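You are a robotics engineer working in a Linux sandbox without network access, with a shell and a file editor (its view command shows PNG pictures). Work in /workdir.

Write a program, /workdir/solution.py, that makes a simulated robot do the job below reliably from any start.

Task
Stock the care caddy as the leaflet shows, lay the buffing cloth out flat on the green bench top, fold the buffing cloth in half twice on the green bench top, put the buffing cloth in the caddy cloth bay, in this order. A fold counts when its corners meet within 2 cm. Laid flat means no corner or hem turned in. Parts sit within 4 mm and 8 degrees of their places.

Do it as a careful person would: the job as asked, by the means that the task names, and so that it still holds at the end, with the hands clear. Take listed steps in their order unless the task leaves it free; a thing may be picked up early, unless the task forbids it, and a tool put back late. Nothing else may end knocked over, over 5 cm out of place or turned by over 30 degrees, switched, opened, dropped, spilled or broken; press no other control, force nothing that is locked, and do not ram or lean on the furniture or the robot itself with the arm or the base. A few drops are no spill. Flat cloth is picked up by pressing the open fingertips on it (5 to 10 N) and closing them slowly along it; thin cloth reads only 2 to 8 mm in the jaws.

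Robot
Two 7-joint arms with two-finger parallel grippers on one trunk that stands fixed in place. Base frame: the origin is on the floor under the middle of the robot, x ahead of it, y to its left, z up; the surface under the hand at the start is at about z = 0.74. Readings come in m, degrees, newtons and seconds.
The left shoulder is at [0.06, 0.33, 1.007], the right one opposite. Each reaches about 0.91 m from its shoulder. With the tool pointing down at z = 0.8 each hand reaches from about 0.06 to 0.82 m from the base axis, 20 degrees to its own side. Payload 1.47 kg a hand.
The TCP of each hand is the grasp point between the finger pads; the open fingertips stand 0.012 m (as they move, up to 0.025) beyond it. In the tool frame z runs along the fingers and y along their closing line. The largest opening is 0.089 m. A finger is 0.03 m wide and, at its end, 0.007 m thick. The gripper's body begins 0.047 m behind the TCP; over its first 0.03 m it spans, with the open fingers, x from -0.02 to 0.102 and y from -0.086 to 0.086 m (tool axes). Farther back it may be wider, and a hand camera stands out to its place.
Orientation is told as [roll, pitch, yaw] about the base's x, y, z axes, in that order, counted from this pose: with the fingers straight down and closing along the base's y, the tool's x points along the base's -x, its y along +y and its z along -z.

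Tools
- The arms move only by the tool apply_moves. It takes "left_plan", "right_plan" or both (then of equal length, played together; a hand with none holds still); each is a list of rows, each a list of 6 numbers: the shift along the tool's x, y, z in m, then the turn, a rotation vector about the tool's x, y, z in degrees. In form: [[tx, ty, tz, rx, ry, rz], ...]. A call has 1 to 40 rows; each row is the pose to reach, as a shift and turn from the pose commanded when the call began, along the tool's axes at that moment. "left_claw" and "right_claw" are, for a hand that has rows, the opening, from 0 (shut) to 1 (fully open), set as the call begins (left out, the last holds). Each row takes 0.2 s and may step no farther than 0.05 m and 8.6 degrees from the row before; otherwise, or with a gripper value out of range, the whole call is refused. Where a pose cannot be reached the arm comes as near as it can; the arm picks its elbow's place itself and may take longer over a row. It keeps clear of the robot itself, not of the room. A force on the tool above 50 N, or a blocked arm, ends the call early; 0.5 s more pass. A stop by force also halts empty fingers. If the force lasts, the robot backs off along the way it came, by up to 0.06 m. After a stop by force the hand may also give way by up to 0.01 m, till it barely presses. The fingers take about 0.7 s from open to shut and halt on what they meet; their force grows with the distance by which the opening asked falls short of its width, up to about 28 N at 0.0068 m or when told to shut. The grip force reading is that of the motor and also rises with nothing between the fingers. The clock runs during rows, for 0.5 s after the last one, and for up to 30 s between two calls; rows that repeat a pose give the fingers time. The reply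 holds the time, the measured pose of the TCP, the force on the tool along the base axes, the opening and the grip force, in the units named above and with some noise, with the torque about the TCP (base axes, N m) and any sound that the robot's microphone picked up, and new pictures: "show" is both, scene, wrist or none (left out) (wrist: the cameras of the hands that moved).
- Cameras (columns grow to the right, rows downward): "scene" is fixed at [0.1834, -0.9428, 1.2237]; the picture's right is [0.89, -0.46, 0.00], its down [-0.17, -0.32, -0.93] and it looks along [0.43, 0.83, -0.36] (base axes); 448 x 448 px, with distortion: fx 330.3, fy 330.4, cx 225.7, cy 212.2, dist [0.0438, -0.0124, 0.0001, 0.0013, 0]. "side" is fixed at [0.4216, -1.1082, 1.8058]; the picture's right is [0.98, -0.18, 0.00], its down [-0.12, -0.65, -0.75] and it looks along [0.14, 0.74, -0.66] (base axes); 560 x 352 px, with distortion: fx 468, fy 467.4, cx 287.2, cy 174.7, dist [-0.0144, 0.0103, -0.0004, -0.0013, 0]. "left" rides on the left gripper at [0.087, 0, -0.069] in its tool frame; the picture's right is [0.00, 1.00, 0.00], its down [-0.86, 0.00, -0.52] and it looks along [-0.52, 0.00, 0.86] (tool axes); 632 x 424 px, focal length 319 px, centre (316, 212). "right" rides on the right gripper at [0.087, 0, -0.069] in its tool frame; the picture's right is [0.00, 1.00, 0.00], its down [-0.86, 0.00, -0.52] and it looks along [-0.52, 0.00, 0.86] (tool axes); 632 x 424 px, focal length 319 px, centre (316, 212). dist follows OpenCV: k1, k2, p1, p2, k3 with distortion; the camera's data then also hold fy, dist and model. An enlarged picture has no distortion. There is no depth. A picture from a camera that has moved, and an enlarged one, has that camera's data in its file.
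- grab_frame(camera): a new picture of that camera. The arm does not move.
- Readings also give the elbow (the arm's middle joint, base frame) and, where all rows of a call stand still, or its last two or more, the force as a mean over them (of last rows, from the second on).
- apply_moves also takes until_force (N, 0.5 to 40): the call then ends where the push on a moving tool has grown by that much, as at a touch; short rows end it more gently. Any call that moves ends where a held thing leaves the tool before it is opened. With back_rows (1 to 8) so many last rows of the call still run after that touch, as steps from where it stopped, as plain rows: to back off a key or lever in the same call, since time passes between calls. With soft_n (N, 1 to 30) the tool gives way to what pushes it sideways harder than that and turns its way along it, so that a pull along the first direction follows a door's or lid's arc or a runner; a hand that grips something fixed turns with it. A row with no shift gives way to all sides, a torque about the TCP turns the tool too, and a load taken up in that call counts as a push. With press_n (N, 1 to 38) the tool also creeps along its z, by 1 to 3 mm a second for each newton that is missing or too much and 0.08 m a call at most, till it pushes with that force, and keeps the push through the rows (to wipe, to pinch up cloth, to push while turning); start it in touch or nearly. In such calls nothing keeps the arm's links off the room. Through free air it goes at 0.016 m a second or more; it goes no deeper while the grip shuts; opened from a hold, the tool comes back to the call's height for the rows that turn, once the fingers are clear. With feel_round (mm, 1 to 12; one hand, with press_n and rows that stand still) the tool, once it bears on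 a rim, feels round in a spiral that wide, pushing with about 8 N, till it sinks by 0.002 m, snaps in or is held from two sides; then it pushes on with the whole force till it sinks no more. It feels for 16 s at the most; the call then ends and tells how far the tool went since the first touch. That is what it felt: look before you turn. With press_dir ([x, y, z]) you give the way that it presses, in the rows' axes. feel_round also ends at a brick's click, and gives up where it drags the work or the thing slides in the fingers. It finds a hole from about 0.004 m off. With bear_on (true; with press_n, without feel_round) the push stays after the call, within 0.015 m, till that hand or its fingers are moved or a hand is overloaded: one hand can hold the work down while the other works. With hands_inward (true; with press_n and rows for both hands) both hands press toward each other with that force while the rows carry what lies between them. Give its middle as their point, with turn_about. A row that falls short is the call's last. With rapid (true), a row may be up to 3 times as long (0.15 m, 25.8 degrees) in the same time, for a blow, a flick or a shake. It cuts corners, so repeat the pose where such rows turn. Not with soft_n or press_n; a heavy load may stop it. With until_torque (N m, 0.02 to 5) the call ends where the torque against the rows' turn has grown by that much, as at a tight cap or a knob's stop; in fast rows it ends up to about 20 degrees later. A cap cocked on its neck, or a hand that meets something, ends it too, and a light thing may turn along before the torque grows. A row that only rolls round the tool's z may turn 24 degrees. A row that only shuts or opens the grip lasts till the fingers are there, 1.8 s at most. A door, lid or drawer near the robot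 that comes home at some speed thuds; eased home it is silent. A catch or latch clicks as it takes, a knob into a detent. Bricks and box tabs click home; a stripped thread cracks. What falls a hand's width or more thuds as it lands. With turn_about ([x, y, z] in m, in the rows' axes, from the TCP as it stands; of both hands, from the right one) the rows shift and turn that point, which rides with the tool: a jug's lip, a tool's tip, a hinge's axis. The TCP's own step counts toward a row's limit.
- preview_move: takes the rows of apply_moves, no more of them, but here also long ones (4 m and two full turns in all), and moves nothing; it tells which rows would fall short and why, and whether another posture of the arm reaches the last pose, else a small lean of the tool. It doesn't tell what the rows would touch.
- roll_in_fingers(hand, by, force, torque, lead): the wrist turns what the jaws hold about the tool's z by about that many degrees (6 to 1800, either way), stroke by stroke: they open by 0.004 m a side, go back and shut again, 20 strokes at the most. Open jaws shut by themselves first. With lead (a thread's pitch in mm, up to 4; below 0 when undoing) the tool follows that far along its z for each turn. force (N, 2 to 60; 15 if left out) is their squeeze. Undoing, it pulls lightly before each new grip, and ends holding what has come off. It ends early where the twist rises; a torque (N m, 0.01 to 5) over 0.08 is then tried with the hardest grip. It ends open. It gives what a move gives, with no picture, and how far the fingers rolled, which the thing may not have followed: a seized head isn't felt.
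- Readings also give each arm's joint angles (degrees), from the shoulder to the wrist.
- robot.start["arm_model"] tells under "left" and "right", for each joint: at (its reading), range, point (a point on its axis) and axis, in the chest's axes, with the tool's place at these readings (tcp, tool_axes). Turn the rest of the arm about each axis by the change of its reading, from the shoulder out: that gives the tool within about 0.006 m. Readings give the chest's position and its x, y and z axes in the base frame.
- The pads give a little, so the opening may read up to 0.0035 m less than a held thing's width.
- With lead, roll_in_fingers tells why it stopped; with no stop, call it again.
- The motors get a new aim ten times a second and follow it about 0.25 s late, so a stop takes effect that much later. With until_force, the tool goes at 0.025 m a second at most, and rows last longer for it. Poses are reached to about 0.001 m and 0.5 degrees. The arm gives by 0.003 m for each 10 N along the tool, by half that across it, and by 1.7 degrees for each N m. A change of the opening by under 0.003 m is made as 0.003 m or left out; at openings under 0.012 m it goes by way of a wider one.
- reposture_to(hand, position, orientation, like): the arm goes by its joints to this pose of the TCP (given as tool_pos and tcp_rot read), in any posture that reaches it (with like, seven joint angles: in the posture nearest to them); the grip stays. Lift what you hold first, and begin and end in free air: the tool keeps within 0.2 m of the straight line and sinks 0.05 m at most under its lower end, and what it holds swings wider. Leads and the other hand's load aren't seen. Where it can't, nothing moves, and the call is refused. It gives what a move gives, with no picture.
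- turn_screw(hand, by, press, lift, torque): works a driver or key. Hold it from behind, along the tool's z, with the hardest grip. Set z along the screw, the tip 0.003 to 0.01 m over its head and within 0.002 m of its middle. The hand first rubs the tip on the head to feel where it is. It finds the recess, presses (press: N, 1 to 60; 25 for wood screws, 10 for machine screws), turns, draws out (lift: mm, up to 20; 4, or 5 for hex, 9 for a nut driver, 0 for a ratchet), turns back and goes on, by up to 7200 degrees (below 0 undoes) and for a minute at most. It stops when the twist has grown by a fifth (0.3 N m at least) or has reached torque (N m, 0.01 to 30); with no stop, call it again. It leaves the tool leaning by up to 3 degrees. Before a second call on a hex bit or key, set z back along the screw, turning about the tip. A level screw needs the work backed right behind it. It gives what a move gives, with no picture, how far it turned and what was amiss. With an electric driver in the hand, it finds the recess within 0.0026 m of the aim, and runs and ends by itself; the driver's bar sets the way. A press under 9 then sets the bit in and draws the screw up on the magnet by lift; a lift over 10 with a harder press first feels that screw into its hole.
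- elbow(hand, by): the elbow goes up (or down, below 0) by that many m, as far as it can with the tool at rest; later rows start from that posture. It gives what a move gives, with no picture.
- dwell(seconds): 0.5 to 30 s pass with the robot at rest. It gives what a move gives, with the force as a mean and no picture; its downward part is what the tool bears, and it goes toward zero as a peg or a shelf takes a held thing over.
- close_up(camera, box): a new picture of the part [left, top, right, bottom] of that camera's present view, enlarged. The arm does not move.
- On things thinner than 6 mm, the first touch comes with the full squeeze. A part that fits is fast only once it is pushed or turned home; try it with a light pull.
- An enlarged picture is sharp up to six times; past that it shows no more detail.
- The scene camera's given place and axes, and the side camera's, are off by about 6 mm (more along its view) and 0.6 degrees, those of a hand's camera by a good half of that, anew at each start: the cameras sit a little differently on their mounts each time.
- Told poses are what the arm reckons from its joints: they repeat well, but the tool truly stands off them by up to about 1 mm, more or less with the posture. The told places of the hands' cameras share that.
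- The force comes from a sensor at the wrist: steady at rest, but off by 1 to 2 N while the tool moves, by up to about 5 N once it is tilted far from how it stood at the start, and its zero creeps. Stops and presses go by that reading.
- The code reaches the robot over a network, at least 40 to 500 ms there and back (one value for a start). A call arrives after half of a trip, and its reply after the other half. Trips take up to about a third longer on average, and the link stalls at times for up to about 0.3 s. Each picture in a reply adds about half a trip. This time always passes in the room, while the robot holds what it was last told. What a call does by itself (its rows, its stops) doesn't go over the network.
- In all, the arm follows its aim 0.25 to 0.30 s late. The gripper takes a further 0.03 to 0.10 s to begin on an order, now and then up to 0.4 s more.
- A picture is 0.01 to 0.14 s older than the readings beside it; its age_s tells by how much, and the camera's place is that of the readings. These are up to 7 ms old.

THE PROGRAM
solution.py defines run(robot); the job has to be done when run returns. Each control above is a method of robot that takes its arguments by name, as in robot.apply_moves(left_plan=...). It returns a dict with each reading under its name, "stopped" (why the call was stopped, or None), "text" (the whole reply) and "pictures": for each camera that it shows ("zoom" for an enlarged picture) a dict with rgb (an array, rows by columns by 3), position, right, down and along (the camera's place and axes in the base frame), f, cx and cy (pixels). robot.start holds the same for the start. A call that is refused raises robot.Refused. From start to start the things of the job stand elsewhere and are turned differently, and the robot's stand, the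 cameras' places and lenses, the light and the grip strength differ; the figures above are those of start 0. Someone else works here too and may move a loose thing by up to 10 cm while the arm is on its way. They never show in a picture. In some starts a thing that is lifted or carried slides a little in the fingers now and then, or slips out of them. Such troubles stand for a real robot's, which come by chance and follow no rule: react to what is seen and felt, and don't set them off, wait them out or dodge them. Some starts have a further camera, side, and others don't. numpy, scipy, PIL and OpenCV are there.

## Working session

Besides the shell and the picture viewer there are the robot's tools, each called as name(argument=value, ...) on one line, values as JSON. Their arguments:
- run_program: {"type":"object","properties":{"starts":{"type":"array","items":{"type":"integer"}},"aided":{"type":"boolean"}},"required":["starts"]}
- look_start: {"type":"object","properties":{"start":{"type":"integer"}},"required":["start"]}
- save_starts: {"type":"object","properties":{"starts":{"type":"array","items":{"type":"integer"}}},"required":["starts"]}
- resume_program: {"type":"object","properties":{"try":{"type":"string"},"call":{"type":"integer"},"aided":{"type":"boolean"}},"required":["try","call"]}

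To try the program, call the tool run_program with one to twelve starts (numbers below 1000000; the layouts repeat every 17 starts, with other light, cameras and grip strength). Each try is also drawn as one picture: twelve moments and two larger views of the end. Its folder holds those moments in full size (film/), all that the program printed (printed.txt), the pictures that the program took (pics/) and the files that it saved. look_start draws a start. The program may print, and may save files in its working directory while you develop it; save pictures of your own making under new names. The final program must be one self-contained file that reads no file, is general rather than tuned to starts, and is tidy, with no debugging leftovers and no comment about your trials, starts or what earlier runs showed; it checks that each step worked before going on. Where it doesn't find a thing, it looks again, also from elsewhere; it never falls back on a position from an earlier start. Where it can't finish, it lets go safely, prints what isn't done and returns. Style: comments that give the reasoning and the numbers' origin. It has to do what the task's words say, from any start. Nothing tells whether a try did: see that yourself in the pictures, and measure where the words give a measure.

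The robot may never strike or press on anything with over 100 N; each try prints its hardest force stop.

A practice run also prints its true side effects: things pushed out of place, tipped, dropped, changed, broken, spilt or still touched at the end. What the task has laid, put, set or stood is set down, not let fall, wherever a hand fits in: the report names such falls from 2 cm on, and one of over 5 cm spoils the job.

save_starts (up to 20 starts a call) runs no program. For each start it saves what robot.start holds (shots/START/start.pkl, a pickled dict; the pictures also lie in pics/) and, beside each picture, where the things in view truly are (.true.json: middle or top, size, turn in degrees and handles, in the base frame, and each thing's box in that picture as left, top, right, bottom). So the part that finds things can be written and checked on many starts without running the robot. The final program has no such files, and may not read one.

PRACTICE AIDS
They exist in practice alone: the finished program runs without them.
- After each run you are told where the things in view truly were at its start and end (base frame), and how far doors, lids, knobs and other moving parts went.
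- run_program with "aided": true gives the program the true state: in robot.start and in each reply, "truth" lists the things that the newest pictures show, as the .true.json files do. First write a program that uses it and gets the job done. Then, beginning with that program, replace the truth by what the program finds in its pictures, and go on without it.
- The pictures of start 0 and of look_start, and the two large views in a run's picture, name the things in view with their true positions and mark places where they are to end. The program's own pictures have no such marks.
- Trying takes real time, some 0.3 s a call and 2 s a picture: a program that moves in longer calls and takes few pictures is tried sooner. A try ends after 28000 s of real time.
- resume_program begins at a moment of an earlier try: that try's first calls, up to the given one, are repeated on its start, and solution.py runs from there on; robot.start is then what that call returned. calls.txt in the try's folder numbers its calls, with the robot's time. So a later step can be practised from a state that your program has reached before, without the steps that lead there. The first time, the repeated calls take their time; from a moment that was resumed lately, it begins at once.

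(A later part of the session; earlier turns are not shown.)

```bash
cd /workdir && cat dev/b_view.py dev/f_cloth.py
```

```text
# ---------------------------------------------------------------------------
# Pictures
# ---------------------------------------------------------------------------
# Each camera has its own cast and brightness, so pictures are scaled till the
# green top has this colour. The paints are ranges of hue (degrees), saturation
# and brightness after that, measured on the things and widened for shadows.
GREEN_TOP = np.array([0.6, 1.0, 0.8], np.float32)
PAINTS = {
    "green": ((128, 172), (0.16, 0.72), (0.20, 1.9)),
    "wood": ((18, 42), (0.38, 0.70), (0.45, 2.3)),
    "orange": ((16, 39), (0.60, 1.00), (0.55, 9.0)),
    "yellow": ((38, 62), (0.55, 1.00), (0.45, 9.0)),
    "red": ((-15, 19), (0.62, 1.00), (0.30, 9.0)),
    "blue": ((198, 230), (0.40, 1.00), (0.35, 9.0)),
    "emerald": ((66, 156), (0.63, 1.00), (0.30, 2.2)),     # glossy: over wood it turns olive
    "grey": ((172, 260), (0.04, 0.40), (0.25, 2.1)),
    "paper": ((-30, 330), (0.00, 0.20), (1.05, 9.0)),
    "white": ((-30, 330), (0.00, 0.26), (0.60, 9.0)),
    "black": ((-30, 330), (0.00, 1.00), (0.00, 1.25)),
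}


class View:
    """A picture with its camera. `mount` is how the hand camera truly sits
    against its told place: a shift (m) and a turn (radians) in its own axes.
    `light` is the green top's colour in this camera, if already known."""

    def __init__(self, picture, mount=np.zeros(6), light=None, spare_light=None):
        self.rgb = np.ascontiguousarray(picture["rgb"])
        self.f, self.middle = picture["f"], np.array([picture["cx"], picture["cy"]])
        axes = np.column_stack([picture["right"], picture["down"], picture["along"]])
        self.told = np.array(picture["position"]), Rotation.from_matrix(axes).as_matrix()
        self.seat(mount)
        smooth = cv2.GaussianBlur(self.rgb.astype(np.float32), (0, 0), 0.8)    # against the grain
        if light is None:
            hue, saturation, value = cv2.split(cv2.cvtColor(smooth, cv2.COLOR_RGB2HSV))
            green = (hue > 115) & (hue < 180) & (saturation > 0.25) & (value > 40)
            light = np.median(smooth[green], 0) if green.mean() > 0.05 else spare_light
        self.light = light
        self.smooth = smooth / 115 if light is None else smooth / light * GREEN_TOP
        self.hue, self.saturation, self.value = cv2.split(cv2.cvtColor(self.smooth, cv2.COLOR_RGB2HSV))
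        self.hue[self.hue > 330] -= 360
        self.log = np.log(self.smooth + 0.2)               # in this, edges in shadow count as much
        self.free = np.ones(self.hue.shape, np.float32)    # 0 where the hand hides the room
        self.painted = {}

    def paint(self, name):
        """1 where the picture has that colour, else 0."""
        if name not in self.painted:
            mask = self.free > 0
            for channel, (low, high) in zip((self.hue, self.saturation, self.value), PAINTS[name]):
                mask &= (channel >= low) & (channel <= high)
            if name == "black":                # a glossy cap's top mirrors the lamp as grey
                mask &= (self.value < 0.75) | (self.saturation < 0.25)
            if name in ("black", "white"):     # as against the green top in shadow, or worn pale
                mask &= (self.hue < 128) | (self.hue > 172) | (self.saturation < 0.2) | (self.value < 0.2)
            self.painted[name] = mask.astype(np.float32)
        return self.painted[name]

    def edges(self):
        """How sharply the colour changes at each pixel; all strong edges count alike."""
        slopes = np.dstack([cv2.Sobel(self.log, cv2.CV_32F, dx, 1 - dx, scale=0.125) for dx in (0, 1)])
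        return np.minimum(np.linalg.norm(slopes, axis=2), 0.08)

    def without(self, bodies, margin=3, base=None):
        """A copy of `free` (or base) with these convex point sets blotted out."""
        mask = (self.free if base is None else base).copy()
        for points in bodies:
            points = points[(points - self.pos) @ self.axes[:, 2] > 0.005]
            if len(points) > 2:
                hull = cv2.convexHull(np.clip(self.project(points), -5000, 5000).round().astype(np.int32))
                cv2.fillConvexPoly(mask, hull, 0)
                if margin:
                    cv2.polylines(mask, [hull], True, 0, 2 * margin)
        return mask

    def seat(self, mount):
        pos, axes = self.told
        self.pos = pos + axes @ mount[:3]
        self.axes = axes @ Rotation.from_rotvec(mount[3:]).as_matrix()

    def project(self, points):
        local = (np.asarray(points) - self.pos) @ self.axes
        return self.f * local[..., :2] / np.maximum(local[..., 2:], 1e-3) + self.middle - 0.5

    def onto(self, pixels, z):
        """Where the rays through these pixels meet the level z."""
        flat = (np.asarray(pixels, float) + 0.5 - self.middle) / self.f
        rays = np.concatenate([flat, np.ones(flat.shape[:-1] + (1,))], -1) @ self.axes.T
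        return self.pos + rays * (z - self.pos[2]) / rays[..., 2:]

    def inside(self, pixels, border=0):
        height, width = self.rgb.shape[:2]
        return ((pixels[..., 0] >= border) & (pixels[..., 0] <= width - 1 - border)
                & (pixels[..., 1] >= border) & (pixels[..., 1] <= height - 1 - border))

    @staticmethod
    def sample(image, pixels):
        """The image's values at these pixels (any shape), 0 outside."""
        flat = np.asarray(pixels, np.float32).reshape(-1, 2)
        padded = np.vstack([flat, np.zeros((1000 - len(flat) % 1000, 2), np.float32)]).reshape(-1, 1000, 2)
        values = cv2.remap(image, np.clip(padded, -9, 9000), None, cv2.INTER_LINEAR)
        return values.reshape((-1,) + image.shape[2:])[:len(flat)].reshape(
            pixels.shape[:-1] + image.shape[2:])


def hand_view(rig, hand, reply=None):
    """A new picture of that hand's camera (or the reply's), with the fingers blotted out."""
    reply = reply or rig.call("grab_frame", camera=hand)
    if "zoom" in reply["pictures"]:         # an enlarged picture is exposed on its own
        view = View(reply["pictures"]["zoom"], rig.mount[hand], spare_light=rig.light.get(hand))
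    else:
        view = View(reply["pictures"][hand], rig.mount[hand], rig.light.get(hand))
        rig.light[hand] = view.light
    pos, rot = rig.pose(hand)
    fingers = [pos + box_points(box, 0.02) @ rot.T for box in hand_boxes(rig.opening(hand))[:10]]
    # Until the camera's mount is measured, the fingers may stand 12 px off.
    view.free = view.without(fingers, margin=4 if rig.mount[hand].any() else 14)
    return view


def climb(score, start, steps, rounds=3):
    """Local search for the best score; `score` takes many rows of parameters at once."""
    offsets = np.indices([3] * len(start)).reshape(len(start), -1).T - 1
    offsets = offsets[np.argsort(np.abs(offsets).sum(1))]      # staying put wins a tie
    best, steps = np.array(start, float), np.array(steps, float)
    while rounds:
        values = score(best + offsets * steps)
        best = best + offsets[np.argmax(values)] * steps
        if np.argmax(values) == 0:
            steps, rounds = steps / 2, rounds - 1
    return best, float(values.max())


def placed(poses, local):
    """Local points put at many level poses (rows of x, y, yaw in radians)."""
    poses = np.asarray(poses, np.float32)
    local = np.asarray(local, np.float32)
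    cos, sin = np.cos(poses[..., 2:]), np.sin(poses[..., 2:])
    x = poses[..., :1] + cos * local[:, 0] - sin * local[:, 1]
    y = poses[..., 1:2] + sin * local[:, 0] + cos * local[:, 1]
    return np.stack([x, y, np.broadcast_to(local[:, 2], x.shape)], -1)


def share(view, image, points, least=0.25):
    """For each row of points, the mean of `image` over those in sight; too
    few in sight count as that many, which lowers the result."""
    pixels = view.project(points)
    seen = view.sample(view.free, pixels)
    return (view.sample(image, pixels) * seen).sum(-1) / np.maximum(seen.sum(-1), least * seen.shape[-1])


def level_grid(low, high, cell, z):
    """Points of a level grid; the first index runs along x, the second along y."""
    cell = np.broadcast_to(cell, 2)
    x, y = np.meshgrid(*(np.arange(low[i], high[i], cell[i]) for i in (0, 1)), indexing="ij")
    return np.stack([x, y, np.full_like(x, z)], -1)


def edge_pixels(view, points):
    """Pixels and unit normals of edges, each given as a point and a second one along it."""
    pixels = view.project(points[:, 0])
    along = view.project(points[:, 1]) - pixels
    normals = np.stack([along[:, 1], -along[:, 0]], 1)
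    return pixels, normals / np.maximum(np.linalg.norm(normals, axis=1, keepdims=True), 1e-9)


def find_edges(view, image, points, outward, reach, signed=True):
    """Look for a step in `image` across a model's outline. `points` lie on the
    outline, `outward` points off it. Gives, for each point, the step's pixel,
    the outline's normal in the picture and the step's strength (0: none).
    A signed step has to rise outward; else any change of colour counts."""
    pixels, normals = edge_pixels(view, points)
    off = view.project(points[:, 0] + 0.001 * outward) - pixels
    normals *= np.where((normals * off).sum(1) < 0, -1, 1)[:, None]
    offsets = np.arange(-reach - 1, reach + 1.01, 0.5)
    lines = pixels[:, None] + offsets[:, None] * normals[:, None]
    profile = view.sample(image, lines)
    slope = profile[:, 2:] - profile[:, :-2]
    slope = slope if signed else np.linalg.norm(slope, axis=-1)
    # Of two like steps the nearer is preferred.
    best = np.argmax((slope * (1 - 0.4 * (offsets[1:-1] / (reach + 1)) ** 2))[:, 1:-1], axis=1) + 1
    index = np.arange(len(best))
    before, peak, after = (slope[index, best + k] for k in (-1, 0, 1))
    shift = np.clip(0.25 * (after - before) / np.maximum(2 * peak - before - after, 1e-6), -0.5, 0.5)
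    seen = view.inside(lines[:, 0], 1) & view.inside(lines[:, -1], 1) & (peak >= before) & (peak >= after)
    found = pixels + (offsets[best + 1] + shift)[:, None] * normals
    return found, normals, np.where(seen, np.maximum(peak, 0), 0)


def circle_outline(centre, radius, count):
    """Points on a level circle (each with a second one a little along it), and their outward directions."""
    angles = np.arange(count) * 2 * np.pi / count
    out = np.stack([np.cos(angles), np.sin(angles), np.zeros(count)], 1)
    points = np.asarray(centre) + radius * out
    return np.stack([points, points + 0.001 * np.cross(UP, out)], 1), out


def line_outline(start, end, outward, count):
    start, end = np.asarray(start, float), np.asarray(end, float)
    points = start + np.linspace(0.1, 0.9, count)[:, None] * (end - start)
    return np.stack([points, points + 0.001 * unit(end - start)], 1), np.tile(outward, (count, 1))


def joined(parts):
    return np.concatenate([p[0] for p in parts]), np.concatenate([p[1] for p in parts])


# ---------------------------------------------------------------------------
# The cloth as seen from above
# ---------------------------------------------------------------------------
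SIDE = 0.294        # the cloth is a square of this side (measured in pictures)


def cross2(a, b):
    return a[..., 0] * b[..., 1] - a[..., 1] * b[..., 0]


class Tip:
    """A point that sticks out of the outline. `inward` halves its angle, and
    `merit` is near 1 for one of the cloth's own corners that lies flat and alone."""

    def __init__(self, point, inward, angle, merit):
        self.point, self.inward, self.angle, self.merit = point, inward, angle, merit


class Outline:
    """The cloth's outline on the level z: `points` run round it 1 mm apart, counter-clockwise."""

    CELL = 0.001

    def __init__(self, view, pixels, mask, z):
        self.view, self.pixels, self.z = view, pixels, z
        self.sight = cv2.erode(mask, np.ones((5, 5)), borderValue=0)
        rim = max(cv2.findContours(pixels, cv2.RETR_EXTERNAL, cv2.CHAIN_APPROX_NONE)[0], key=len)[:, 0]
        self.whole = view.sample(self.sight, rim).min() > 0.5
        points = ndimage.gaussian_filter1d(view.onto(rim, z)[:, :2], 1.0, axis=0, mode="wrap")
        self.area = cross2(points, np.roll(points, -1, 0)).sum() / 2
        points, self.area = points[::1 if self.area > 0 else -1], abs(self.area)
        closed = np.vstack([points, points[:1]])
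        run = np.r_[0, np.cumsum(np.linalg.norm(np.diff(closed, axis=0), axis=1))]
        steps = np.arange(0, run[-1], self.CELL)
        self.points = np.stack([np.interp(steps, run, closed[:, i]) for i in (0, 1)], 1)
        self.middle = at((self.points.min(0) + self.points.max(0)) / 2, z)
        moments = cv2.moments(self.points.astype(np.float32) * 1000)
        self.centre = np.array([moments["m10"] / moments["m00"] / 1000, moments["m01"] / moments["m00"] / 1000, z])

    @staticmethod
    def paint(view, mask, wood):
        """The cloth's pixels, or None. Its rounded edges shine pale, so the orange is grown by a little
        into whatever is redder than green. The caddy's `wood` has the same hue, but not half the colour."""
        red, green, blue = cv2.split(view.smooth)
        orange = (view.hue > 14) & (view.hue < 40) & (view.saturation > 0.52) & (mask > 0.5)
        pure = orange & (view.saturation > 0.8) & (red - blue > 0.9)
        if not pure.any():
            return None
        orange &= ~wood | ((view.saturation > 0.7) & (red - blue > 0.55 * np.median((red - blue)[pure])))
        orange = cv2.morphologyEx(orange.astype(np.uint8), cv2.MORPH_OPEN, np.ones((3, 3)))
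        reach = 2 * int(view.f / 110) + 1
        pixels = orange | (cv2.dilate(orange, np.ones((reach, reach))) & (red > 1.1 * green) & (mask > 0.5) & ~wood)
        count, labels, stats, _ = cv2.connectedComponentsWithStats(pixels)
        if count < 2 or stats[1:, cv2.CC_STAT_AREA].max() < (view.f / 15) ** 2:
            return None
        return ndimage.binary_fill_holes(labels == 1 + np.argmax(stats[1:, cv2.CC_STAT_AREA])).astype(np.uint8)

    def covers(self, points):
        return self.view.sample(self.pixels.astype(np.float32), self.view.project(points))

    def bite(self, point, closing, opening):
        """The place nearest to the point where fingers that close along that heading
        stand wholly on the cloth (they are 7 mm thick and 30 mm wide); or None."""
        along, across = (opening / 2 + 0.011) * heading(closing), heading(closing + 90)
        probes = np.array([a * along + b * across for a, b in
                           ((1, 0.005), (1, -0.005), (-1, 0.005), (-1, -0.005), (0, 0.015), (0, -0.015))])
        places = at(point, self.z) + level_grid((-0.07, -0.07), (0.07, 0.07), 0.0015, 0).reshape(-1, 3)
        places = places[self.covers(places[:, None] + probes).min(1) > 0.5]
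        return places[np.argmin(np.linalg.norm(places - point, axis=1))] if len(places) else None

    def creased(self, point, radius=0.018):
        """The share of the cloth round this point that is a hem or crease lying over other cloth. There
        the brightness changes by over 3 % in a millimetre; on smooth cloth by half that at most."""
        patch = self.view.project(point + level_grid((-radius,) * 2, (radius,) * 2, 0.0005, 0))
        bright = cv2.GaussianBlur(self.view.sample(self.view.log, patch)[..., :2].mean(2), (0, 0), 1.4)
        inner = cv2.erode(self.view.sample(self.pixels, patch), cv2.getStructuringElement(cv2.MORPH_ELLIPSE, (13, 13)))
        return ((np.hypot(*np.gradient(bright)) > 0.015) * inner).sum() / max(inner.sum(), 400)

    def seams(self):
        """The points where a hem or a ridge shows within the outline, and the lines' normals. A hem is a line
        of 1 to 2 mm that is a few per cent darker or paler; summed over 20 mm, it stands well out of the grain."""
        cell = 0.0007
        grid = level_grid(self.points.min(0), self.points.max(0), cell, self.z)
        pixels = self.view.project(grid)
        inside = self.view.sample(self.pixels * self.sight, pixels) > 0.99
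        depth = cv2.distanceTransform(np.pad(inside, 1).astype(np.uint8), cv2.DIST_L2, 3)[1:-1, 1:-1] * cell
        bright = self.view.sample(self.view.log, pixels)[..., :2].mean(2)
        inner = (depth > 0.003).astype(np.float32)
        fine, coarse = (cv2.GaussianBlur(bright * inner, (0, 0), s) / (cv2.GaussianBlur(inner, (0, 0), s) + 1e-6) for s in (1, 3))
        normals = np.array([heading(angle) for angle in range(0, 180, 12)])
        offsets, lines = np.indices((31, 31)).transpose(1, 2, 0) - 15, []
        for normal in normals[:, :2]:
            kernel = np.exp(-(offsets @ normal) ** 2 / 1.2 - cross2(offsets, normal) ** 2 / 128)
            lines.append(np.abs(cv2.filter2D((fine - coarse) * inner, -1, kernel / kernel.sum())))
        strength = np.max(lines, 0) * (depth > 0.006)
        grain = np.median(strength[depth > 0.006])
        labels, count = ndimage.label(strength > 2.1 * grain, np.ones((3, 3)))
        found = np.r_[False, ndimage.maximum(strength, labels, np.arange(1, count + 1)) > 3.2 * grain][labels]
        self.dbg = strength / grain, grid
        return grid[found], normals[np.argmax(lines, 0)[found]]

    def tips(self):
        """Every bulge of the outline. An own corner has straight hems that meet sharply at a
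        right angle, and no crease close by; where a fold ends, the outline is rounded."""
        points, count = self.points, len(self.points)
        back, ahead = np.roll(points, 9, 0) - points, np.roll(points, -9, 0) - points
        angles = np.degrees(np.arctan2(cross2(ahead, back), (ahead * back).sum(1))) % 360
        sharpest = (angles == ndimage.minimum_filter1d(angles, 17, mode="wrap")) & (angles < 152)
        tips = []
        clear = self.view.sample(self.sight, self.view.project(np.c_[points, np.full(count, self.z)])) > 0.99
        for i in np.flatnonzero(sharpest & ndimage.minimum_filter1d(clear, 21, mode="wrap")):
            ways, feet, bends = [], [], []
            for sense in (1, -1):
                hem = points[(i + sense * np.arange(3, 20)) % count]
                _, spread, axes = np.linalg.svd(hem - hem.mean(0))
                ways.append(axes[0] * np.sign(axes[0] @ (hem[-1] - hem[0])))
                feet.append(hem.mean(0))
                bends.append(spread[1] / np.sqrt(len(hem)))
            angle = np.degrees(np.arctan2(cross2(*ways), ways[0] @ ways[1])) % 360
            inward = at(turn(UP, np.radians(angle / 2))[:2, :2] @ ways[0], 0)
            meet = feet[0] + ways[0] * cross2(feet[1] - feet[0], ways[1]) / max(cross2(*ways), 0.2)
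            blunt = np.linalg.norm(points - meet, axis=1).min()
            creased = self.creased(at(points[i], self.z) + 0.018 * inward)
            merit = np.exp(-((angle - 90) / 25) ** 2 - (max(blunt - 0.0012, 0) / 0.0015) ** 2
                           - (max(bends) / 0.0008) ** 2 - (creased / 0.15) ** 2)
            tip = Tip(at(meet if blunt < 0.003 else points[i], self.z), inward, angle, merit)
            tip.info = blunt, max(bends), creased
            tips.append(tip)
        return tips

    def quadrangle(self):
        """The four corners of the quadrangle that follows the outline best, in its
        order, and how far from it the outline strays at most."""
        hull = cv2.convexHull(self.points.astype(np.float32))
        corners = cv2.boxPoints(cv2.minAreaRect(hull)).astype(float)
        corners = corners[::1 if cross2(corners[1] - corners[0], corners[2] - corners[1]) > 0 else -1]
        for _ in range(3):
            ways = np.array([unit(b - a) for a, b in zip(corners, np.roll(corners, -1, 0))])
            nearest = np.argmin(np.abs(cross2(ways, self.points[:, None] - corners)), 1)
            if np.bincount(nearest, minlength=4).min() < 20:
                return np.c_[corners, np.full(4, self.z)], 1.0
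            lines = [cv2.fitLine(self.points[nearest == k].astype(np.float32) * 1000, cv2.DIST_HUBER, 0, 0.01, 0.01)[:, 0]
                     for k in range(4)]
            corners = np.array([a[2:] + a[:2] * cross2(b[2:] - a[2:], b[:2]) / cross2(a[:2], b[:2])
                                for a, b in zip(np.roll(lines, 1, 0), lines)], float) / 1000
        ways = np.array([unit(b - a) for a, b in zip(corners, np.roll(corners, -1, 0))])
        stray = np.abs(cross2(ways, self.points[:, None] - corners)).min(1).max()
        missing = np.linalg.norm(self.points[:, None] - corners, axis=2).min(0).max()
        return np.c_[corners, np.full(4, self.z)], max(stray, missing)
```

```bash
cd /workdir && sed -n 1,270p dev/g_cloth.py
```

```text
# ---------------------------------------------------------------------------
# Handling the cloth
# ---------------------------------------------------------------------------
def fingertips(point, rot):
    """The hand's pose with its nearly shut fingertips at that point. Leant
    sideways, the 0.03 m wide tips touch with one corner, so that goes there."""
    low = -np.sign(rot[2, 0]) * rot[:, 0]
    corner = at(min(0.011, 0.065 * abs(low[2])) * low, 0.014 * low[2])
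    return point - tip_length(0.01) * rot[:, 2] - corner, rot


class Cloth:
    """Lays the cloth flat, folds it and puts it away, with a look at it between any two moves.

    Every move ends with the cloth trailing behind the hands. What trails comes to lie straight,
    and the part in the jaws never has to turn over, which would leave a hem turned in."""

    BITE = 0.045        # the fingers are set down this far apart: a shorter span will not buckle
    PRESS = 7.0         # N, of the 5 to 10 that the task gives
    LIGHT = 2.5         # N: too little to drag the lower of two layers along
    PLEAT = (0.0018, 0.0039)    # the jaws read more than this on a pleat of one layer, and of two
    HAND = hand_points(BITE, 0.02)

    def __init__(self, bench):
        self.bench, self.rig = bench, bench.rig
        # The cloth's place is between the caddy and the wall, so far back
        # that it stays on the bench if it slips from the fingers.
        caddy = bench.caddy
        self.right = max(caddy.point((s * Caddy.HALF[0], Caddy.HALF[1]), 0)[1] for s in (1, -1))
        self.front = bench.front if bench.front is not None else caddy.pose[0] - 0.25
        self.near = max(self.front + 0.04, 0.32)
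        self.middle = np.array([self.near + SIDE / 2, self.right + 0.025 + SIDE / 2, BENCH])
        self.spot = self.middle + (0.06, 0.05, 0)      # where to look for it first
        self.holding = []       # the hands that have it
        self.spent = []         # pairs of points by which it was last laid, or could not be taken
        self.folds = None       # how often it has been folded since it lay flat; None if it is in disorder
        self.spine = heading(180)       # the way that its last fold faces

    # -- seeing -------------------------------------------------------------------
    def viewpoint(self, spot):
        """A pose of the right hand whose camera has the spot half a metre below it and
        12 degrees above its axis, which is the middle of what the fingers leave free."""
        options = itertools.product((0, 0.08, 0.16, 0.24), (20, 30, 40, 10), (0.52, 0.45), (180, 205))
        for aside, lean, height, yaw in sorted(options, key=lambda o: np.hypot(o[0], 0.008 * (o[1] - 20)) - o[2]):
            rot = attitude(yaw, lean, yaw + 180)
            eye = at(spot, BENCH + height) + height * np.tan(np.radians(lean - 19)) * heading(yaw) - (0, aside, 0)
            pose = eye - rot @ CAMERA_AT, rot
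            if self.rig.fits("right", [pose]):
                return pose
        raise Failed("the right hand cannot get its camera over the cloth")

    def outline(self, view, z):
        pos, rot = self.rig.pose("left")
        hand = [pos + box_points(box, 0.05) @ rot.T for box in hand_boxes(self.rig.opening("left"))]
        mask = view.without(hand, base=self.bench.mask(view))
        pixels = Outline.paint(view, mask, view.without([self.bench.caddy.corners()], base=np.ones_like(mask)) == 0)
        return None if pixels is None else Outline(view, pixels, mask, z)

    def look(self):
        """The cloth's outline, from above and enlarged."""
        bench, rig = self.bench, self.rig
        bench.park("left")
        z = BENCH + (0.002, 0.004, 0.008)[self.folds or 0]      # the height of its edges
        for spot in (self.spot, self.middle, self.middle + (0.1, 0.15, 0), self.middle + (0, -0.25, 0)):
            for last in (False, False, True):
                bench.travel("right", self.viewpoint(spot), grip=FULL_OPENING, hold=1)
                view = hand_view(rig, "right")
                outline = self.outline(view, z)
                if outline is None:
                    break
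                if outline.whole or last or np.linalg.norm((outline.middle - spot)[:2]) < 0.02:
                    self.spot = outline.middle
                    rows, columns = np.nonzero(outline.pixels)
                    box = np.clip([columns.min() - 14, rows.min() - 14, columns.max() + 14, rows.max() + 14],
                                  0, view.rgb.shape[1::-1] * 2)
                    view = hand_view(rig, "right", rig.call("close_up", camera="right", box=box.tolist()))
                    return self.outline(view, z) or outline
                spot = outline.middle
        raise Failed("the cloth is not to be seen")

    @staticmethod
    def neat(outline, folds):
        """Whether this is the outline of the cloth lying flat (0), or in half once or twice. A hem
        turned in makes a side short. Corners 0.02 m apart make a side of the fold 0.01 m long."""
        corners, stray = outline.quadrangle()
        sides = np.linalg.norm(corners - np.roll(corners, 1, 0), axis=1)
        sizes = SIDE * np.array([(1, 1, 1, 1), (1, 0.5, 1, 0.5), (0.5, 0.5, 0.5, 0.5)][folds])
        off = min(np.abs(sides - np.roll(sizes, shift)).max() for shift in (0, 1))
        skew = abs(np.linalg.norm(corners[0] - corners[2]) - np.linalg.norm(corners[1] - corners[3]))
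        return outline.whole and stray < 0.011 and off < 0.01 and skew < 0.02

    # -- planning the hands' moves ----------------------------------------------------
    def reach(self, hand, point, yaw, partner=None, least=0):
        """The pose with the fingertips at the point, leant as little as its reach and the room allow. Low down
        both fingertips have to be level, so it leans only about the closing line. With the other hand close
        by at the heading `partner`, the wrist leans away from it, by `least` degrees at least. None if out of reach."""
        rig, outward = self.rig, at(point - self.rig.chain[hand].shoulder, 0)
        toward = bearing(outward) + 180 * (np.linalg.norm(outward) < 0.45) if partner is None else partner
        if point[2] < BENCH + 0.02:
            toward = yaw + 180 * (abs(wrap(toward - yaw)) > 90)
        for lean in range(least, 41, 10):
            pose = fingertips(point, attitude(yaw, lean, toward))
            q = rig.chain[hand].posture(*pose, rig.SWIVELS[hand][0])
            if q is not None and rig.slack({hand: q}, [hand]) > 0.04 and q[3] > np.radians(36) and self.clear(pose):
                return pose
        return None

    def routes(self, hand, points, closing, turned=0.0, partner=None, least=0):
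        """Paths on which a hand comes down on the first point, to pinch along the heading `closing`,
        and then goes through the other points, turned by so many degrees. Its camera may face either way."""
        routes = []
        for yaw in sorted((closing + 90, closing - 90), key=lambda y: abs(wrap(y - 205))):
            poses = []
            for i, point in enumerate([at(points[0], HOVER - 0.04)] + points):
                if not poses or poses[-1] is not None:
                    by = turned * np.clip((i - 1) / 2, 0, 1)
                    poses.append(self.reach(hand, point, yaw + by, None if partner is None else partner + by, least))
            if poses[-1] is not None and points[0][0] > self.front + 0.01:
                routes.append(poses)
        return sorted(routes, key=lambda poses: round(poses[1][1][2, 2], 1))       # the more upright first

    def clear(self, pose):
        points = pose[0] + self.HAND @ pose[1].T
        return (self.bench.clearance(self.HAND, [(pose[0] + 0.004 * UP, pose[1])]) > 0.002
                and all(block.distance(points).min() > 0.015 for block in self.rig.obstacles))

    def plan(self, routes):
        """Of each hand's routes, the first that go together, and the joint angles to begin them with."""
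        for order in sorted(itertools.product(*(range(len(r)) for r in routes.values())), key=sum):
            paths = {hand: routes[hand][i] for hand, i in zip(routes, order)}
            joints = self.rig.rehearse(paths)
            if joints is not None:
                return paths, joints
        return None

    # -- making them ------------------------------------------------------------------
    def press_on(self, paths, joints, bite=BITE, press=PRESS):
        """Set the open fingertips on the cloth, at the paths' second poses."""
        bench, rig = self.bench, self.rig
        hands = [hand for hand in HANDS[::-1] if hand in paths]

        def bring(order):
            for hand in order:
                bench.travel(hand, paths[hand][0], grip=bite)
                rig.swing_elbow(hand, joints[hand])

        try:
            bring(hands)
        except Failed:      # the hand that came first is in the other's way
            bench.park("right")
            bring(hands[::-1])
        for height, options in ((0.02, {"step": 0.03}), (0.003, {"step": 0.005, "until_force": 4})):
            rig.play({hand: [(paths[hand][1][0] + height * UP, paths[hand][1][1])] for hand in hands}, **options)
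        self.holding = hands
        rig.grip(hands, bite, rows=4, press_n=press)

    def shut(self, layers=1, press=PRESS):
        """Pinch up the cloth. False, with the cloth smoothed down again, if a hand has fewer layers
        than that, or only the bare hem, which would slip out."""
        self.rig.grip(self.holding, 0.0, rows=5, press_n=press)
        self.debug("shut", self.holding)
        empty = [hand for hand in self.holding if not self.held(layers, [hand])]
        if empty and press == self.LIGHT:
            for opening in (self.BITE, 0.0):
                self.rig.grip(empty, opening, rows=5, press_n=self.PRESS)
            self.debug("shut", self.holding)
        if self.held(layers):
            return True
        self.let_go(press_n=3)
        return False

    def held(self, layers=1, hands=None):
        return all(self.rig.opening(hand) > self.PLEAT[(layers[hand] if isinstance(layers, dict) else layers) - 1] for hand in hands or self.holding)

    def carry(self, paths, step=0.02):
        """Move the hands that hold the cloth. Where it slips from one, they go on all the same:
        every path ends with the cloth on the bench, well back from the edge."""
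        for _ in range(3):
            if not self.rig.prepare(paths):
                raise Failed("the arms have no clear way with the cloth")
            stopped = self.rig.play(paths, step=step)["stopped"]
            self.debug("carried", list(paths))
            if not stopped:
                return
            if self.held():
                break
            paths = {hand: path[-2:] for hand, path in paths.items()}
        raise Failed("an arm was stopped with the cloth")

    def let_go(self, shifts=None, opening=BITE, **options):
        """Open the hands, shifting each by its vector meanwhile, and lift them off."""
        rig, hands = self.rig, self.holding
        self.debug("laid", hands)
        poses = {hand: rig.pose(hand) for hand in hands}
        if options:
            rig.grip(hands, 0.0, rows=3, **options)
            poses = {hand: rig.pose(hand) for hand in hands}
        rig.play({hand: [(pos + (shifts[hand] if shifts else 0), rot)] for hand, (pos, rot) in poses.items()},
                 step=0.008, grip=opening, hold=1, anyway=True, **options)
        self.lift_off()

    def lift_off(self):
        rig, hands, self.holding = self.rig, self.holding, []
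        self.debug("open", hands)
        paths = {}
        for hand in hands:
            # A wrist at full stretch cannot rise; leaning the fingers outward brings it nearer.
            pos, rot = rig.pose(hand)
            lean = np.clip(np.radians(55) - rig.joints()[hand][3], 0, 0.2)
            paths[hand] = [(pos + 0.05 * UP, turn(unit(np.cross(pos - rig.chain[hand].shoulder, UP)), lean) @ rot)]
        rig.play(paths, step=0.02, anyway=True)
        self.debug("up", hands)

    def set_down(self):
        """After a move that broke off: lower what the hands still hold, and let it go."""
        rig = self.rig
        for hand in self.holding:
            pos, rot = rig.pose(hand)
            floor = max(self.bench.caddy.height(pos), BENCH) + 0.04
            path = {hand: [fingertips(at((max(pos[0], self.near + 0.03), pos[1]), floor), rot)]}
            if path[hand][0][0][2] < pos[2] and rig.prepare(path):
                rig.play(path, step=0.02)
        if self.holding:
            self.let_go()

    def fingertip(self, hand):
        pos, rot = self.rig.pose(hand)
        return pos + tip_length(0.01) * rot[:, 2]

    # -- laying it out flat -----------------------------------------------------------
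    def pairs(self, outline):
        """Pairs of tips, one for the left hand and one for the right, the most promising first, each with how like a
        whole hem it looks. Else two far apart do: hung between them, the cloth opens and shows more corners."""
        rated, openness = [], min(outline.area / SIDE ** 2, 0.95)
        for a, b in itertools.permutations(outline.tips(), 2):
            way, length = unit(b.point - a.point), np.linalg.norm(b.point - a.point)
            if way[1] > 0.15 or length < 0.16:
                continue
            angles = np.degrees(np.arccos(np.clip([a.inward @ way, -b.inward @ way], -1, 1)))
            angles *= np.sign(cross2(way, np.array([a.inward, b.inward]))) * np.sign(cross2(way, outline.centre - a.point))
            across = cross2(way, outline.points - a.point[:2])
            beyond = min(across.max(), -across.min())       # a hem has all of the cloth on one side
            hem = np.exp(-(max(abs(length - 0.28) - 0.02, 0) / 0.03) ** 2 - (((angles - 45) / 40) ** 2).sum() - (beyond / 0.05) ** 2)
            rating = (0.1 + a.merit) * (0.1 + b.merit) * (hem + 0.3 * (1 - openness) ** 2 * min(length / SIDE, 1) ** 3)
            rated.append((rating * 0.4 ** self.tries(a, b) * (1 - 0.3 * way[1]), a, b, hem * min(a.merit, b.merit)))
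        return [pair for _, *pair in sorted(rated, key=lambda r: -r[0])]

    def tries(self, a, b):
        return sum(max(np.linalg.norm(a.point - p), np.linalg.norm(b.point - q)) < 0.06 for p, q in self.spent)

    def lay_points(self, pinches, way, travel, ironed):
        """Where the fingertips go that pinch at these points. Side by side they lift the cloth till it hangs free, and
        trail it into its place along `way`. They go farther along than down, so that it lands taut, but the last bit is
        straight down: the hem that dangles from the jaws must not be dragged under. Then they go on as they open."""
        left, right = pinches
        hanging = SIDE - 0.045      # the rest is in the jaws
        start = at((self.near + (0 if way[0] > 0 else travel + 0.06), self.right + 0.06), BENCH + SIDE)
        end = start + travel * way
        stages = [start, at(start + 0.005 * way, BENCH + hanging + 0.01)]
        if ironed:
            stages += [at(end, BENCH + 0.018), at(end, BENCH + 0.004), at(end + 0.045 * way, BENCH + 0.004)]
        else:
            stages += [at(end, BENCH + max(hanging - travel, 0) + 0.035), at(end, BENCH + 0.022), at(end + 0.015 * way, BENCH + 0.022)]
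        span = np.linalg.norm(right - left) * heading(90)
        shift = start + span / 2 - (left + right) / 2
        return {hand: [point, at(point + 0.25 * shift, BENCH + 0.12)] + [stage + side * span for stage in stages]
                for hand, point, side in zip(HANDS, pinches, (1, 0))}
```

```bash
cd /workdir && sed -n 270,500p dev/g_cloth.py; cat dev/h_run.py
```

```text
    def lay_plan(self, outline, tips, askew, way, travel, ironed):
        """A plan for laying the cloth by these tips, or None. Pleats that run along the line between the hands let
        it hang as a plain sheet; the more they are `askew` to it, the more they turn its sides in."""
        line = bearing(tips[1].point - tips[0].point)
        # An own corner tells how its hem runs.
        twists = [(tip.merit > 0.3) * np.clip(wrap(bearing(tip.inward) - line - 45, 90), -30, 30) for tip in tips]
        closings = [line + np.copysign(90 - askew, wrap(bearing(tip.inward) - line, 180)) + twist for tip, twist in zip(tips, twists)]
        pinches = [outline.bite(tip.point, closing, self.BITE) for tip, closing in zip(tips, closings)]
        if any(point is None for point in pinches):
            return None
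        points = self.lay_points([at(point, BENCH) for point in pinches], way, travel, ironed)
        close = np.linalg.norm(pinches[1] - pinches[0]) < 0.215 and askew == 0      # upright, the wrists need that much
        routes = {}
        for hand, closing, twist, partner in zip(HANDS[::-1], closings[::-1], twists[::-1], (line + 180, line)):
            routes[hand] = self.routes(hand, points[hand], closing, wrap(-90 - line) - twist, *(partner + twist, 10) * int(close))
            if not routes[hand]:
                return None
        return self.plan(routes)

    def lay_out(self, outline):
        """Take the cloth in both hands, draw it taut and lay it down. False if no pair of tips is in reach.

        Held by a whole hem, it is laid the same way up as it was, and that hem is ironed out. Otherwise the hem
        that trails is the one to come out whole, so it is laid away from the robot, with that hem in easy reach."""
        for a, b, whole in self.pairs(outline)[:12]:
            same = heading(0) * -(np.sign(cross2(b.point - a.point, outline.centre - a.point)) or 1.0)
            options = [(0, same, 0.27, True)] * bool(whole > 0.12 and not self.tries(a, b))
            options += [(askew, heading(0), travel, False) for askew in (0, 45, 90) for travel in (0.25, 0.18)]
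            for askew, way, travel, ironed in options:
                plan = self.lay_plan(outline, (a, b), askew, way, travel, ironed)
                if plan is not None:
                    self.debug("chose", [], a.point, b.point, (a.merit, b.merit, whole), (askew / 1e3, way[0] / 1e3, travel, ironed / 1e3))
                    # Where it lies double, a light pinch may get the top layer alone, and the rest falls open.
                    doubled = outline.area < 0.6 * SIDE ** 2
                    self.press_on(*plan, press=self.LIGHT if doubled else self.PRESS)
                    if self.shut(press=self.LIGHT if doubled else self.PRESS):
                        self.stretch_and_lay(plan[0], way, ironed)
                    else:
                        self.spent.append((a.point, b.point))
                    return True
        return False

    def stretch_and_lay(self, paths, way, ironed):
        """Lift the cloth; the left hand draws it taut, as far as the wall lets it; then both lay it down."""
        rig, (pos, rot) = self.rig, paths["left"][3]

        def widened(by):
            return {"left": [(p + (0, by, 0), r) for p, r in paths["left"][3:]], "right": paths["right"][3:]}

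        self.carry({hand: path[2:4] for hand, path in paths.items()}, step=0.03)
        most = min(1.3 * SIDE - (pos[1] - paths["right"][3][0][1]), 0.2)
        most = next((by for by in np.arange(most, 0, -0.02) if rig.rehearse(widened(by), choices=3)), 0.0)
        if most and self.held() and rig.prepare({"left": widened(most)["left"][:1]}):
            rig.go("left", pos + (0, most, 0), rot, step=0.005, until_force=2.0)
        self.debug("stretched", HANDS)
        # Eased by 4 mm, the hem lands straight but not under strain.
        paths = widened(max(rig.pose("left")[0][1] - pos[1] - 0.004, 0))
        self.carry({hand: path[:-2] for hand, path in paths.items()}, step=0.03)
        self.debug("over", HANDS)
        self.carry({hand: path[-2:-1] for hand, path in paths.items()}, step=0.008 if ironed else 0.02)
        if ironed:
            self.iron(way)
        else:
            self.let_go({hand: 0.015 * way for hand in HANDS})
        self.spot, self.spent = self.middle, [[self.fingertip(hand) + 0.02 * way for hand in HANDS]]

    def iron(self, way):
        """Let go by undoing the pinch. The fingers press on the cloth; the inner one goes on a little, and
        the outer one by the whole opening more, which draws the pleat out flat."""
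        rig, press, opened = self.rig, 6, 0.0
        rig.grip(self.holding, 0.0, rows=4, press_n=press)
        self.debug("pressed", HANDS)
        for opening in (0.02, 0.04, 0.06):
            shift = ((opening - opened) / 2 + 0.005) * way
            rig.play({hand: [(rig.pose(hand)[0] + shift, rig.pose(hand)[1])] for hand in self.holding},
                     step=0.008, grip=opening, hold=1, anyway=True, press_n=press)
            opened = opening
            self.debug("op", HANDS)
        self.lift_off()

    def wipe_plan(self, strokes):
        """A plan for strokes, each a hand with the point that its inner finger holds and the heading that the outer one takes."""
        return self.plan({hand: self.routes(hand, [at(point + by * heading(way), BENCH) for by in (0.01, 0.05)], way)
                          for hand, (point, way) in strokes.items()})

    def wipe(self, strokes, plan, press=5):
        """One finger holds the cloth down. The other goes outward along it as the hand
        opens, meets a hem that is turned in, and pushes it over. It draws ridges out too."""
        rig, opened = self.rig, 0.013
        self.press_on(*plan, bite=opened, press=press)
        self.debug("pressed", self.holding)
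        for opening in self.variant("steps", (0.033, 0.052, 0.068, 0.08, 0.089)):
            sink = (tip_length(opened) - tip_length(opening)) * UP
            rig.play({hand: [(rig.pose(hand)[0] + (opening - opened) / 2 * heading(way) - sink, rig.pose(hand)[1])]
                      for hand, (_, way) in strokes.items()}, step=0.01, grip=opening, hold=1, anyway=True, press_n=press)
            opened = opening
            self.debug("op", self.holding)
        self.lift_off()

    def trail(self, outline, points, press=PRESS):
        """With one hand, lift the cloth near one of these points and trail it across its place."""
        self.bench.park("right")
        ends = [self.middle + (-0.03, side * 0.13, 0) for side in (-1, 1)]
        for place, closing in itertools.product(points, (90, 0, 45, 135)):
            point = outline.bite(place, closing, self.BITE)
            for hand, (start, end) in zip(HANDS, (ends, ends[::-1])) if point is not None else ():
                point[2] = self.bench.caddy.height(point)
                stages = [point, at(point, BENCH + 0.2), at(start, BENCH + 0.33), at(end, BENCH + 0.008)]
                plan = self.plan({hand: self.routes(hand, stages, closing, wrap(90 - closing, 180))})
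                if plan is not None:
                    self.debug("trail", [], point)
                    self.press_on(*plan, press=press)
                    if self.shut(press=press):
                        self.carry({hand: plan[0][hand][2:]}, step=0.03)
                        self.let_go()
                        self.spot, self.spent = self.middle, []
                    return
        raise Failed("no hand can get at the cloth")

    # -- folding ----------------------------------------------------------------------
    @staticmethod
    def hang_points(point, aside, target, way):
        """Where the fingertips go that have pinched a fold at the point: up, till both halves hang free, and
        along `way` till these lie round the target. The hand is `aside` of the fold's middle, and has 0.02 m in its jaws."""
        end = target + aside + way * (SIDE / 4 - 0.02)
        start = end - way * (SIDE / 2 + 0.01)
        return [point, at(point, BENCH + 0.12), at(start, max(target[2] + SIDE / 2 + 0.008, BENCH + SIDE / 2 + 0.01)),
                end - 0.04 * way + 0.028 * UP, end + 0.01 * UP]

    def lay_fold(self, paths, way, target):
        self.carry({hand: path[2:] for hand, path in paths.items()})
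        self.spot = target
        # Going on a little as they open, the fingers tip the fold over forward.
        self.let_go({hand: 0.012 * way for hand in paths}, opening=0.032)

    def fold(self, outline):
        """Both hands pinch up a middle line at its ends, so that the halves fall together.

        The arms only go together with the left hand 15 to 135 degrees from straight ahead of the right. So the first
        fold is laid askew, and the line across it comes within that range. There the hands stand close, and lean apart."""
        target = np.array([self.near + 0.125, self.right + 0.18, BENCH])
        corners = outline.quadrangle()[0]
        middles = (corners + np.roll(corners, 1, 0)) / 2
        lines = [sorted(middles[i::2], key=lambda p: -p @ heading(75 - 30 * self.folds)) for i in (0, 1)]
        if self.folds:
            lines, inset = [min(lines, key=lambda ends: np.linalg.norm(ends[0] - ends[1]))], 0.013
            options = itertools.product(((20, 20), (15, 15), (5, 25), (0, 35)), (35, 60, 20), (90, -90))
        else:
            lines, inset = sorted(lines, key=lambda ends: ends[1][1] - ends[0][1]), 0.016
            options = itertools.product([(0, 0)], (120, 112, 105), (90, -90))
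        for (left, right), (leans, laid, aside) in itertools.product(lines, options):
            line, half, way = bearing(left - right), np.linalg.norm(left - right) / 2 - inset, heading(laid + aside)
            # The half that comes to lie on top has 6 mm farther to go round a second fold.
            middle = at((left + right) / 2 - 0.003 * self.folds * heading(line + aside), BENCH)
            routes = {}
            for hand, side, lean in zip(HANDS, (1, -1), leans):
                points = self.hang_points(middle + side * half * heading(line), side * (half - 0.002) * heading(laid), target, way)
                routes[hand] = self.routes(hand, points, line + 90, laid - line, *(line + 90 + 90 * side, lean) * self.folds)
            plan = self.plan(routes)
            if plan is not None:
                self.debug("fold", [], np.array([*leans, line, laid, aside]) / 1e3)
                self.press_on(*plan, bite=self.variant("bite", self.BITE))
                # Along the first fold one layer in the jaws brings the other with it.
                if self.shut(layers={hand: 1 + self.folds * (side * self.spine @ heading(line) < 0) for hand, side in zip(HANDS, (1, -1))}):
                    self.folds, self.spine = self.folds + 1, way
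                    self.lay_fold(plan[0], way, target)
                return
        raise Failed("the hands cannot get at the cloth's middle line")

    def put_away(self, outline):
        """Take the folded cloth by its last fold, which holds all four layers together, and trail it into the bay.
        A pinch from above would get the top layer only, so one finger stands beside it and scoops it up."""
        bench, rig, bite = self.bench, self.rig, 0.04
        bench.park("right")
        corners = outline.quadrangle()[0]
        middles = (corners + np.roll(corners, 1, 0)) / 2
        i = np.argmax(middles @ self.spine)
        out = unit(np.cross(corners[i] - corners[i - 1], UP))
        point = at(middles[i] + (0.006 - bite / 2) * out, BENCH)
        target = bench.caddy.point(Caddy.BAY, Caddy.BAY_FLOOR)
        ways = np.degrees(bench.caddy.pose[2]) + np.arange(0, 360, 90)
        for way, hand in itertools.product(sorted(ways, key=lambda w: abs(wrap(w - bearing(out)))), HANDS[::-1]):
            points = self.hang_points(point, 0, target, heading(way))
            points[1:2] = [at(point - 0.06 * out, BENCH + 0.13), at(points[2], Caddy.TOP + SIDE / 2 + 0.015)]
            plan = self.plan({hand: self.routes(hand, points, bearing(out), wrap(way - bearing(out)))})
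            if plan is not None:
                self.press_on(*plan, bite=bite, press=5)
                # The hand follows the outer finger, so that the inner one stays put and drags no layer along.
                for opening in (0.028, 0.016, 0.0):
                    pos, rot = rig.pose(hand)
                    rig.go(hand, pos - 0.006 * out, rot, grip=opening, hold=1, press_n=5)
                if self.shut(layers=2, press=5):
                    self.spine = heading(way)
                    self.lay_fold(plan[0], self.spine, target)
                return
        raise Failed("no hand can take the folded cloth to the bay")

    def in_bay(self, outline):
        caddy = self.bench.caddy
        local = (np.c_[outline.points, np.zeros(len(outline.points))] - caddy.point(Caddy.BAY, 0)) @ turn(UP, caddy.pose[2])
        return np.abs(local).max() < Caddy.BAY_HALF + 0.002

    # -- the whole of it ----------------------------------------------------------------
    def stow(self):
        """Each look decides the next move. A fold that came out untidy is opened and laid flat again."""
        lays = 0
        for _ in range(self.variant("rounds", 40)):
            try:
                outline = self.look()
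                if self.folds is None or not self.neat(outline, self.folds):
                    self.folds = 0 if self.neat(outline, 0) else None
                self.debug("sides", [], outline)
                if self.folds == 2 and self.in_bay(outline):
                    return
                if self.folds is not None:
                    lays = 0
                    (self.put_away if self.folds == 2 else self.fold)(outline)
                else:
                    # Where two hands get nowhere, one hand stirs it up for them.
                    lays = lays + 1 if outline.area < 0.6 * SIDE ** 2 else 0
                    if lays % 5 == 4 or not self.lay_out(outline):
                        tips = sorted(outline.tips(), key=lambda t: -np.linalg.norm(t.point - outline.centre) - 0.05 * t.merit)
                        self.trail(outline, [tip.point for tip in tips] + [outline.centre])
            except Failed as trouble:
                print(f"With the cloth: {trouble}.")
                self.set_down()
        raise Failed("the cloth is not folded and in its bay")


# ---------------------------------------------------------------------------
# The job
# ---------------------------------------------------------------------------
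def run(robot):
    bench = Bench(robot)
    try:
        bench.look_round()
        Stocker(bench).stock()
        Cloth(bench).stow()
    except (Failed, robot.Refused) as trouble:
        print(f"Not done: {trouble}.")
    for hand in HANDS:
        bench.park(hand)
```

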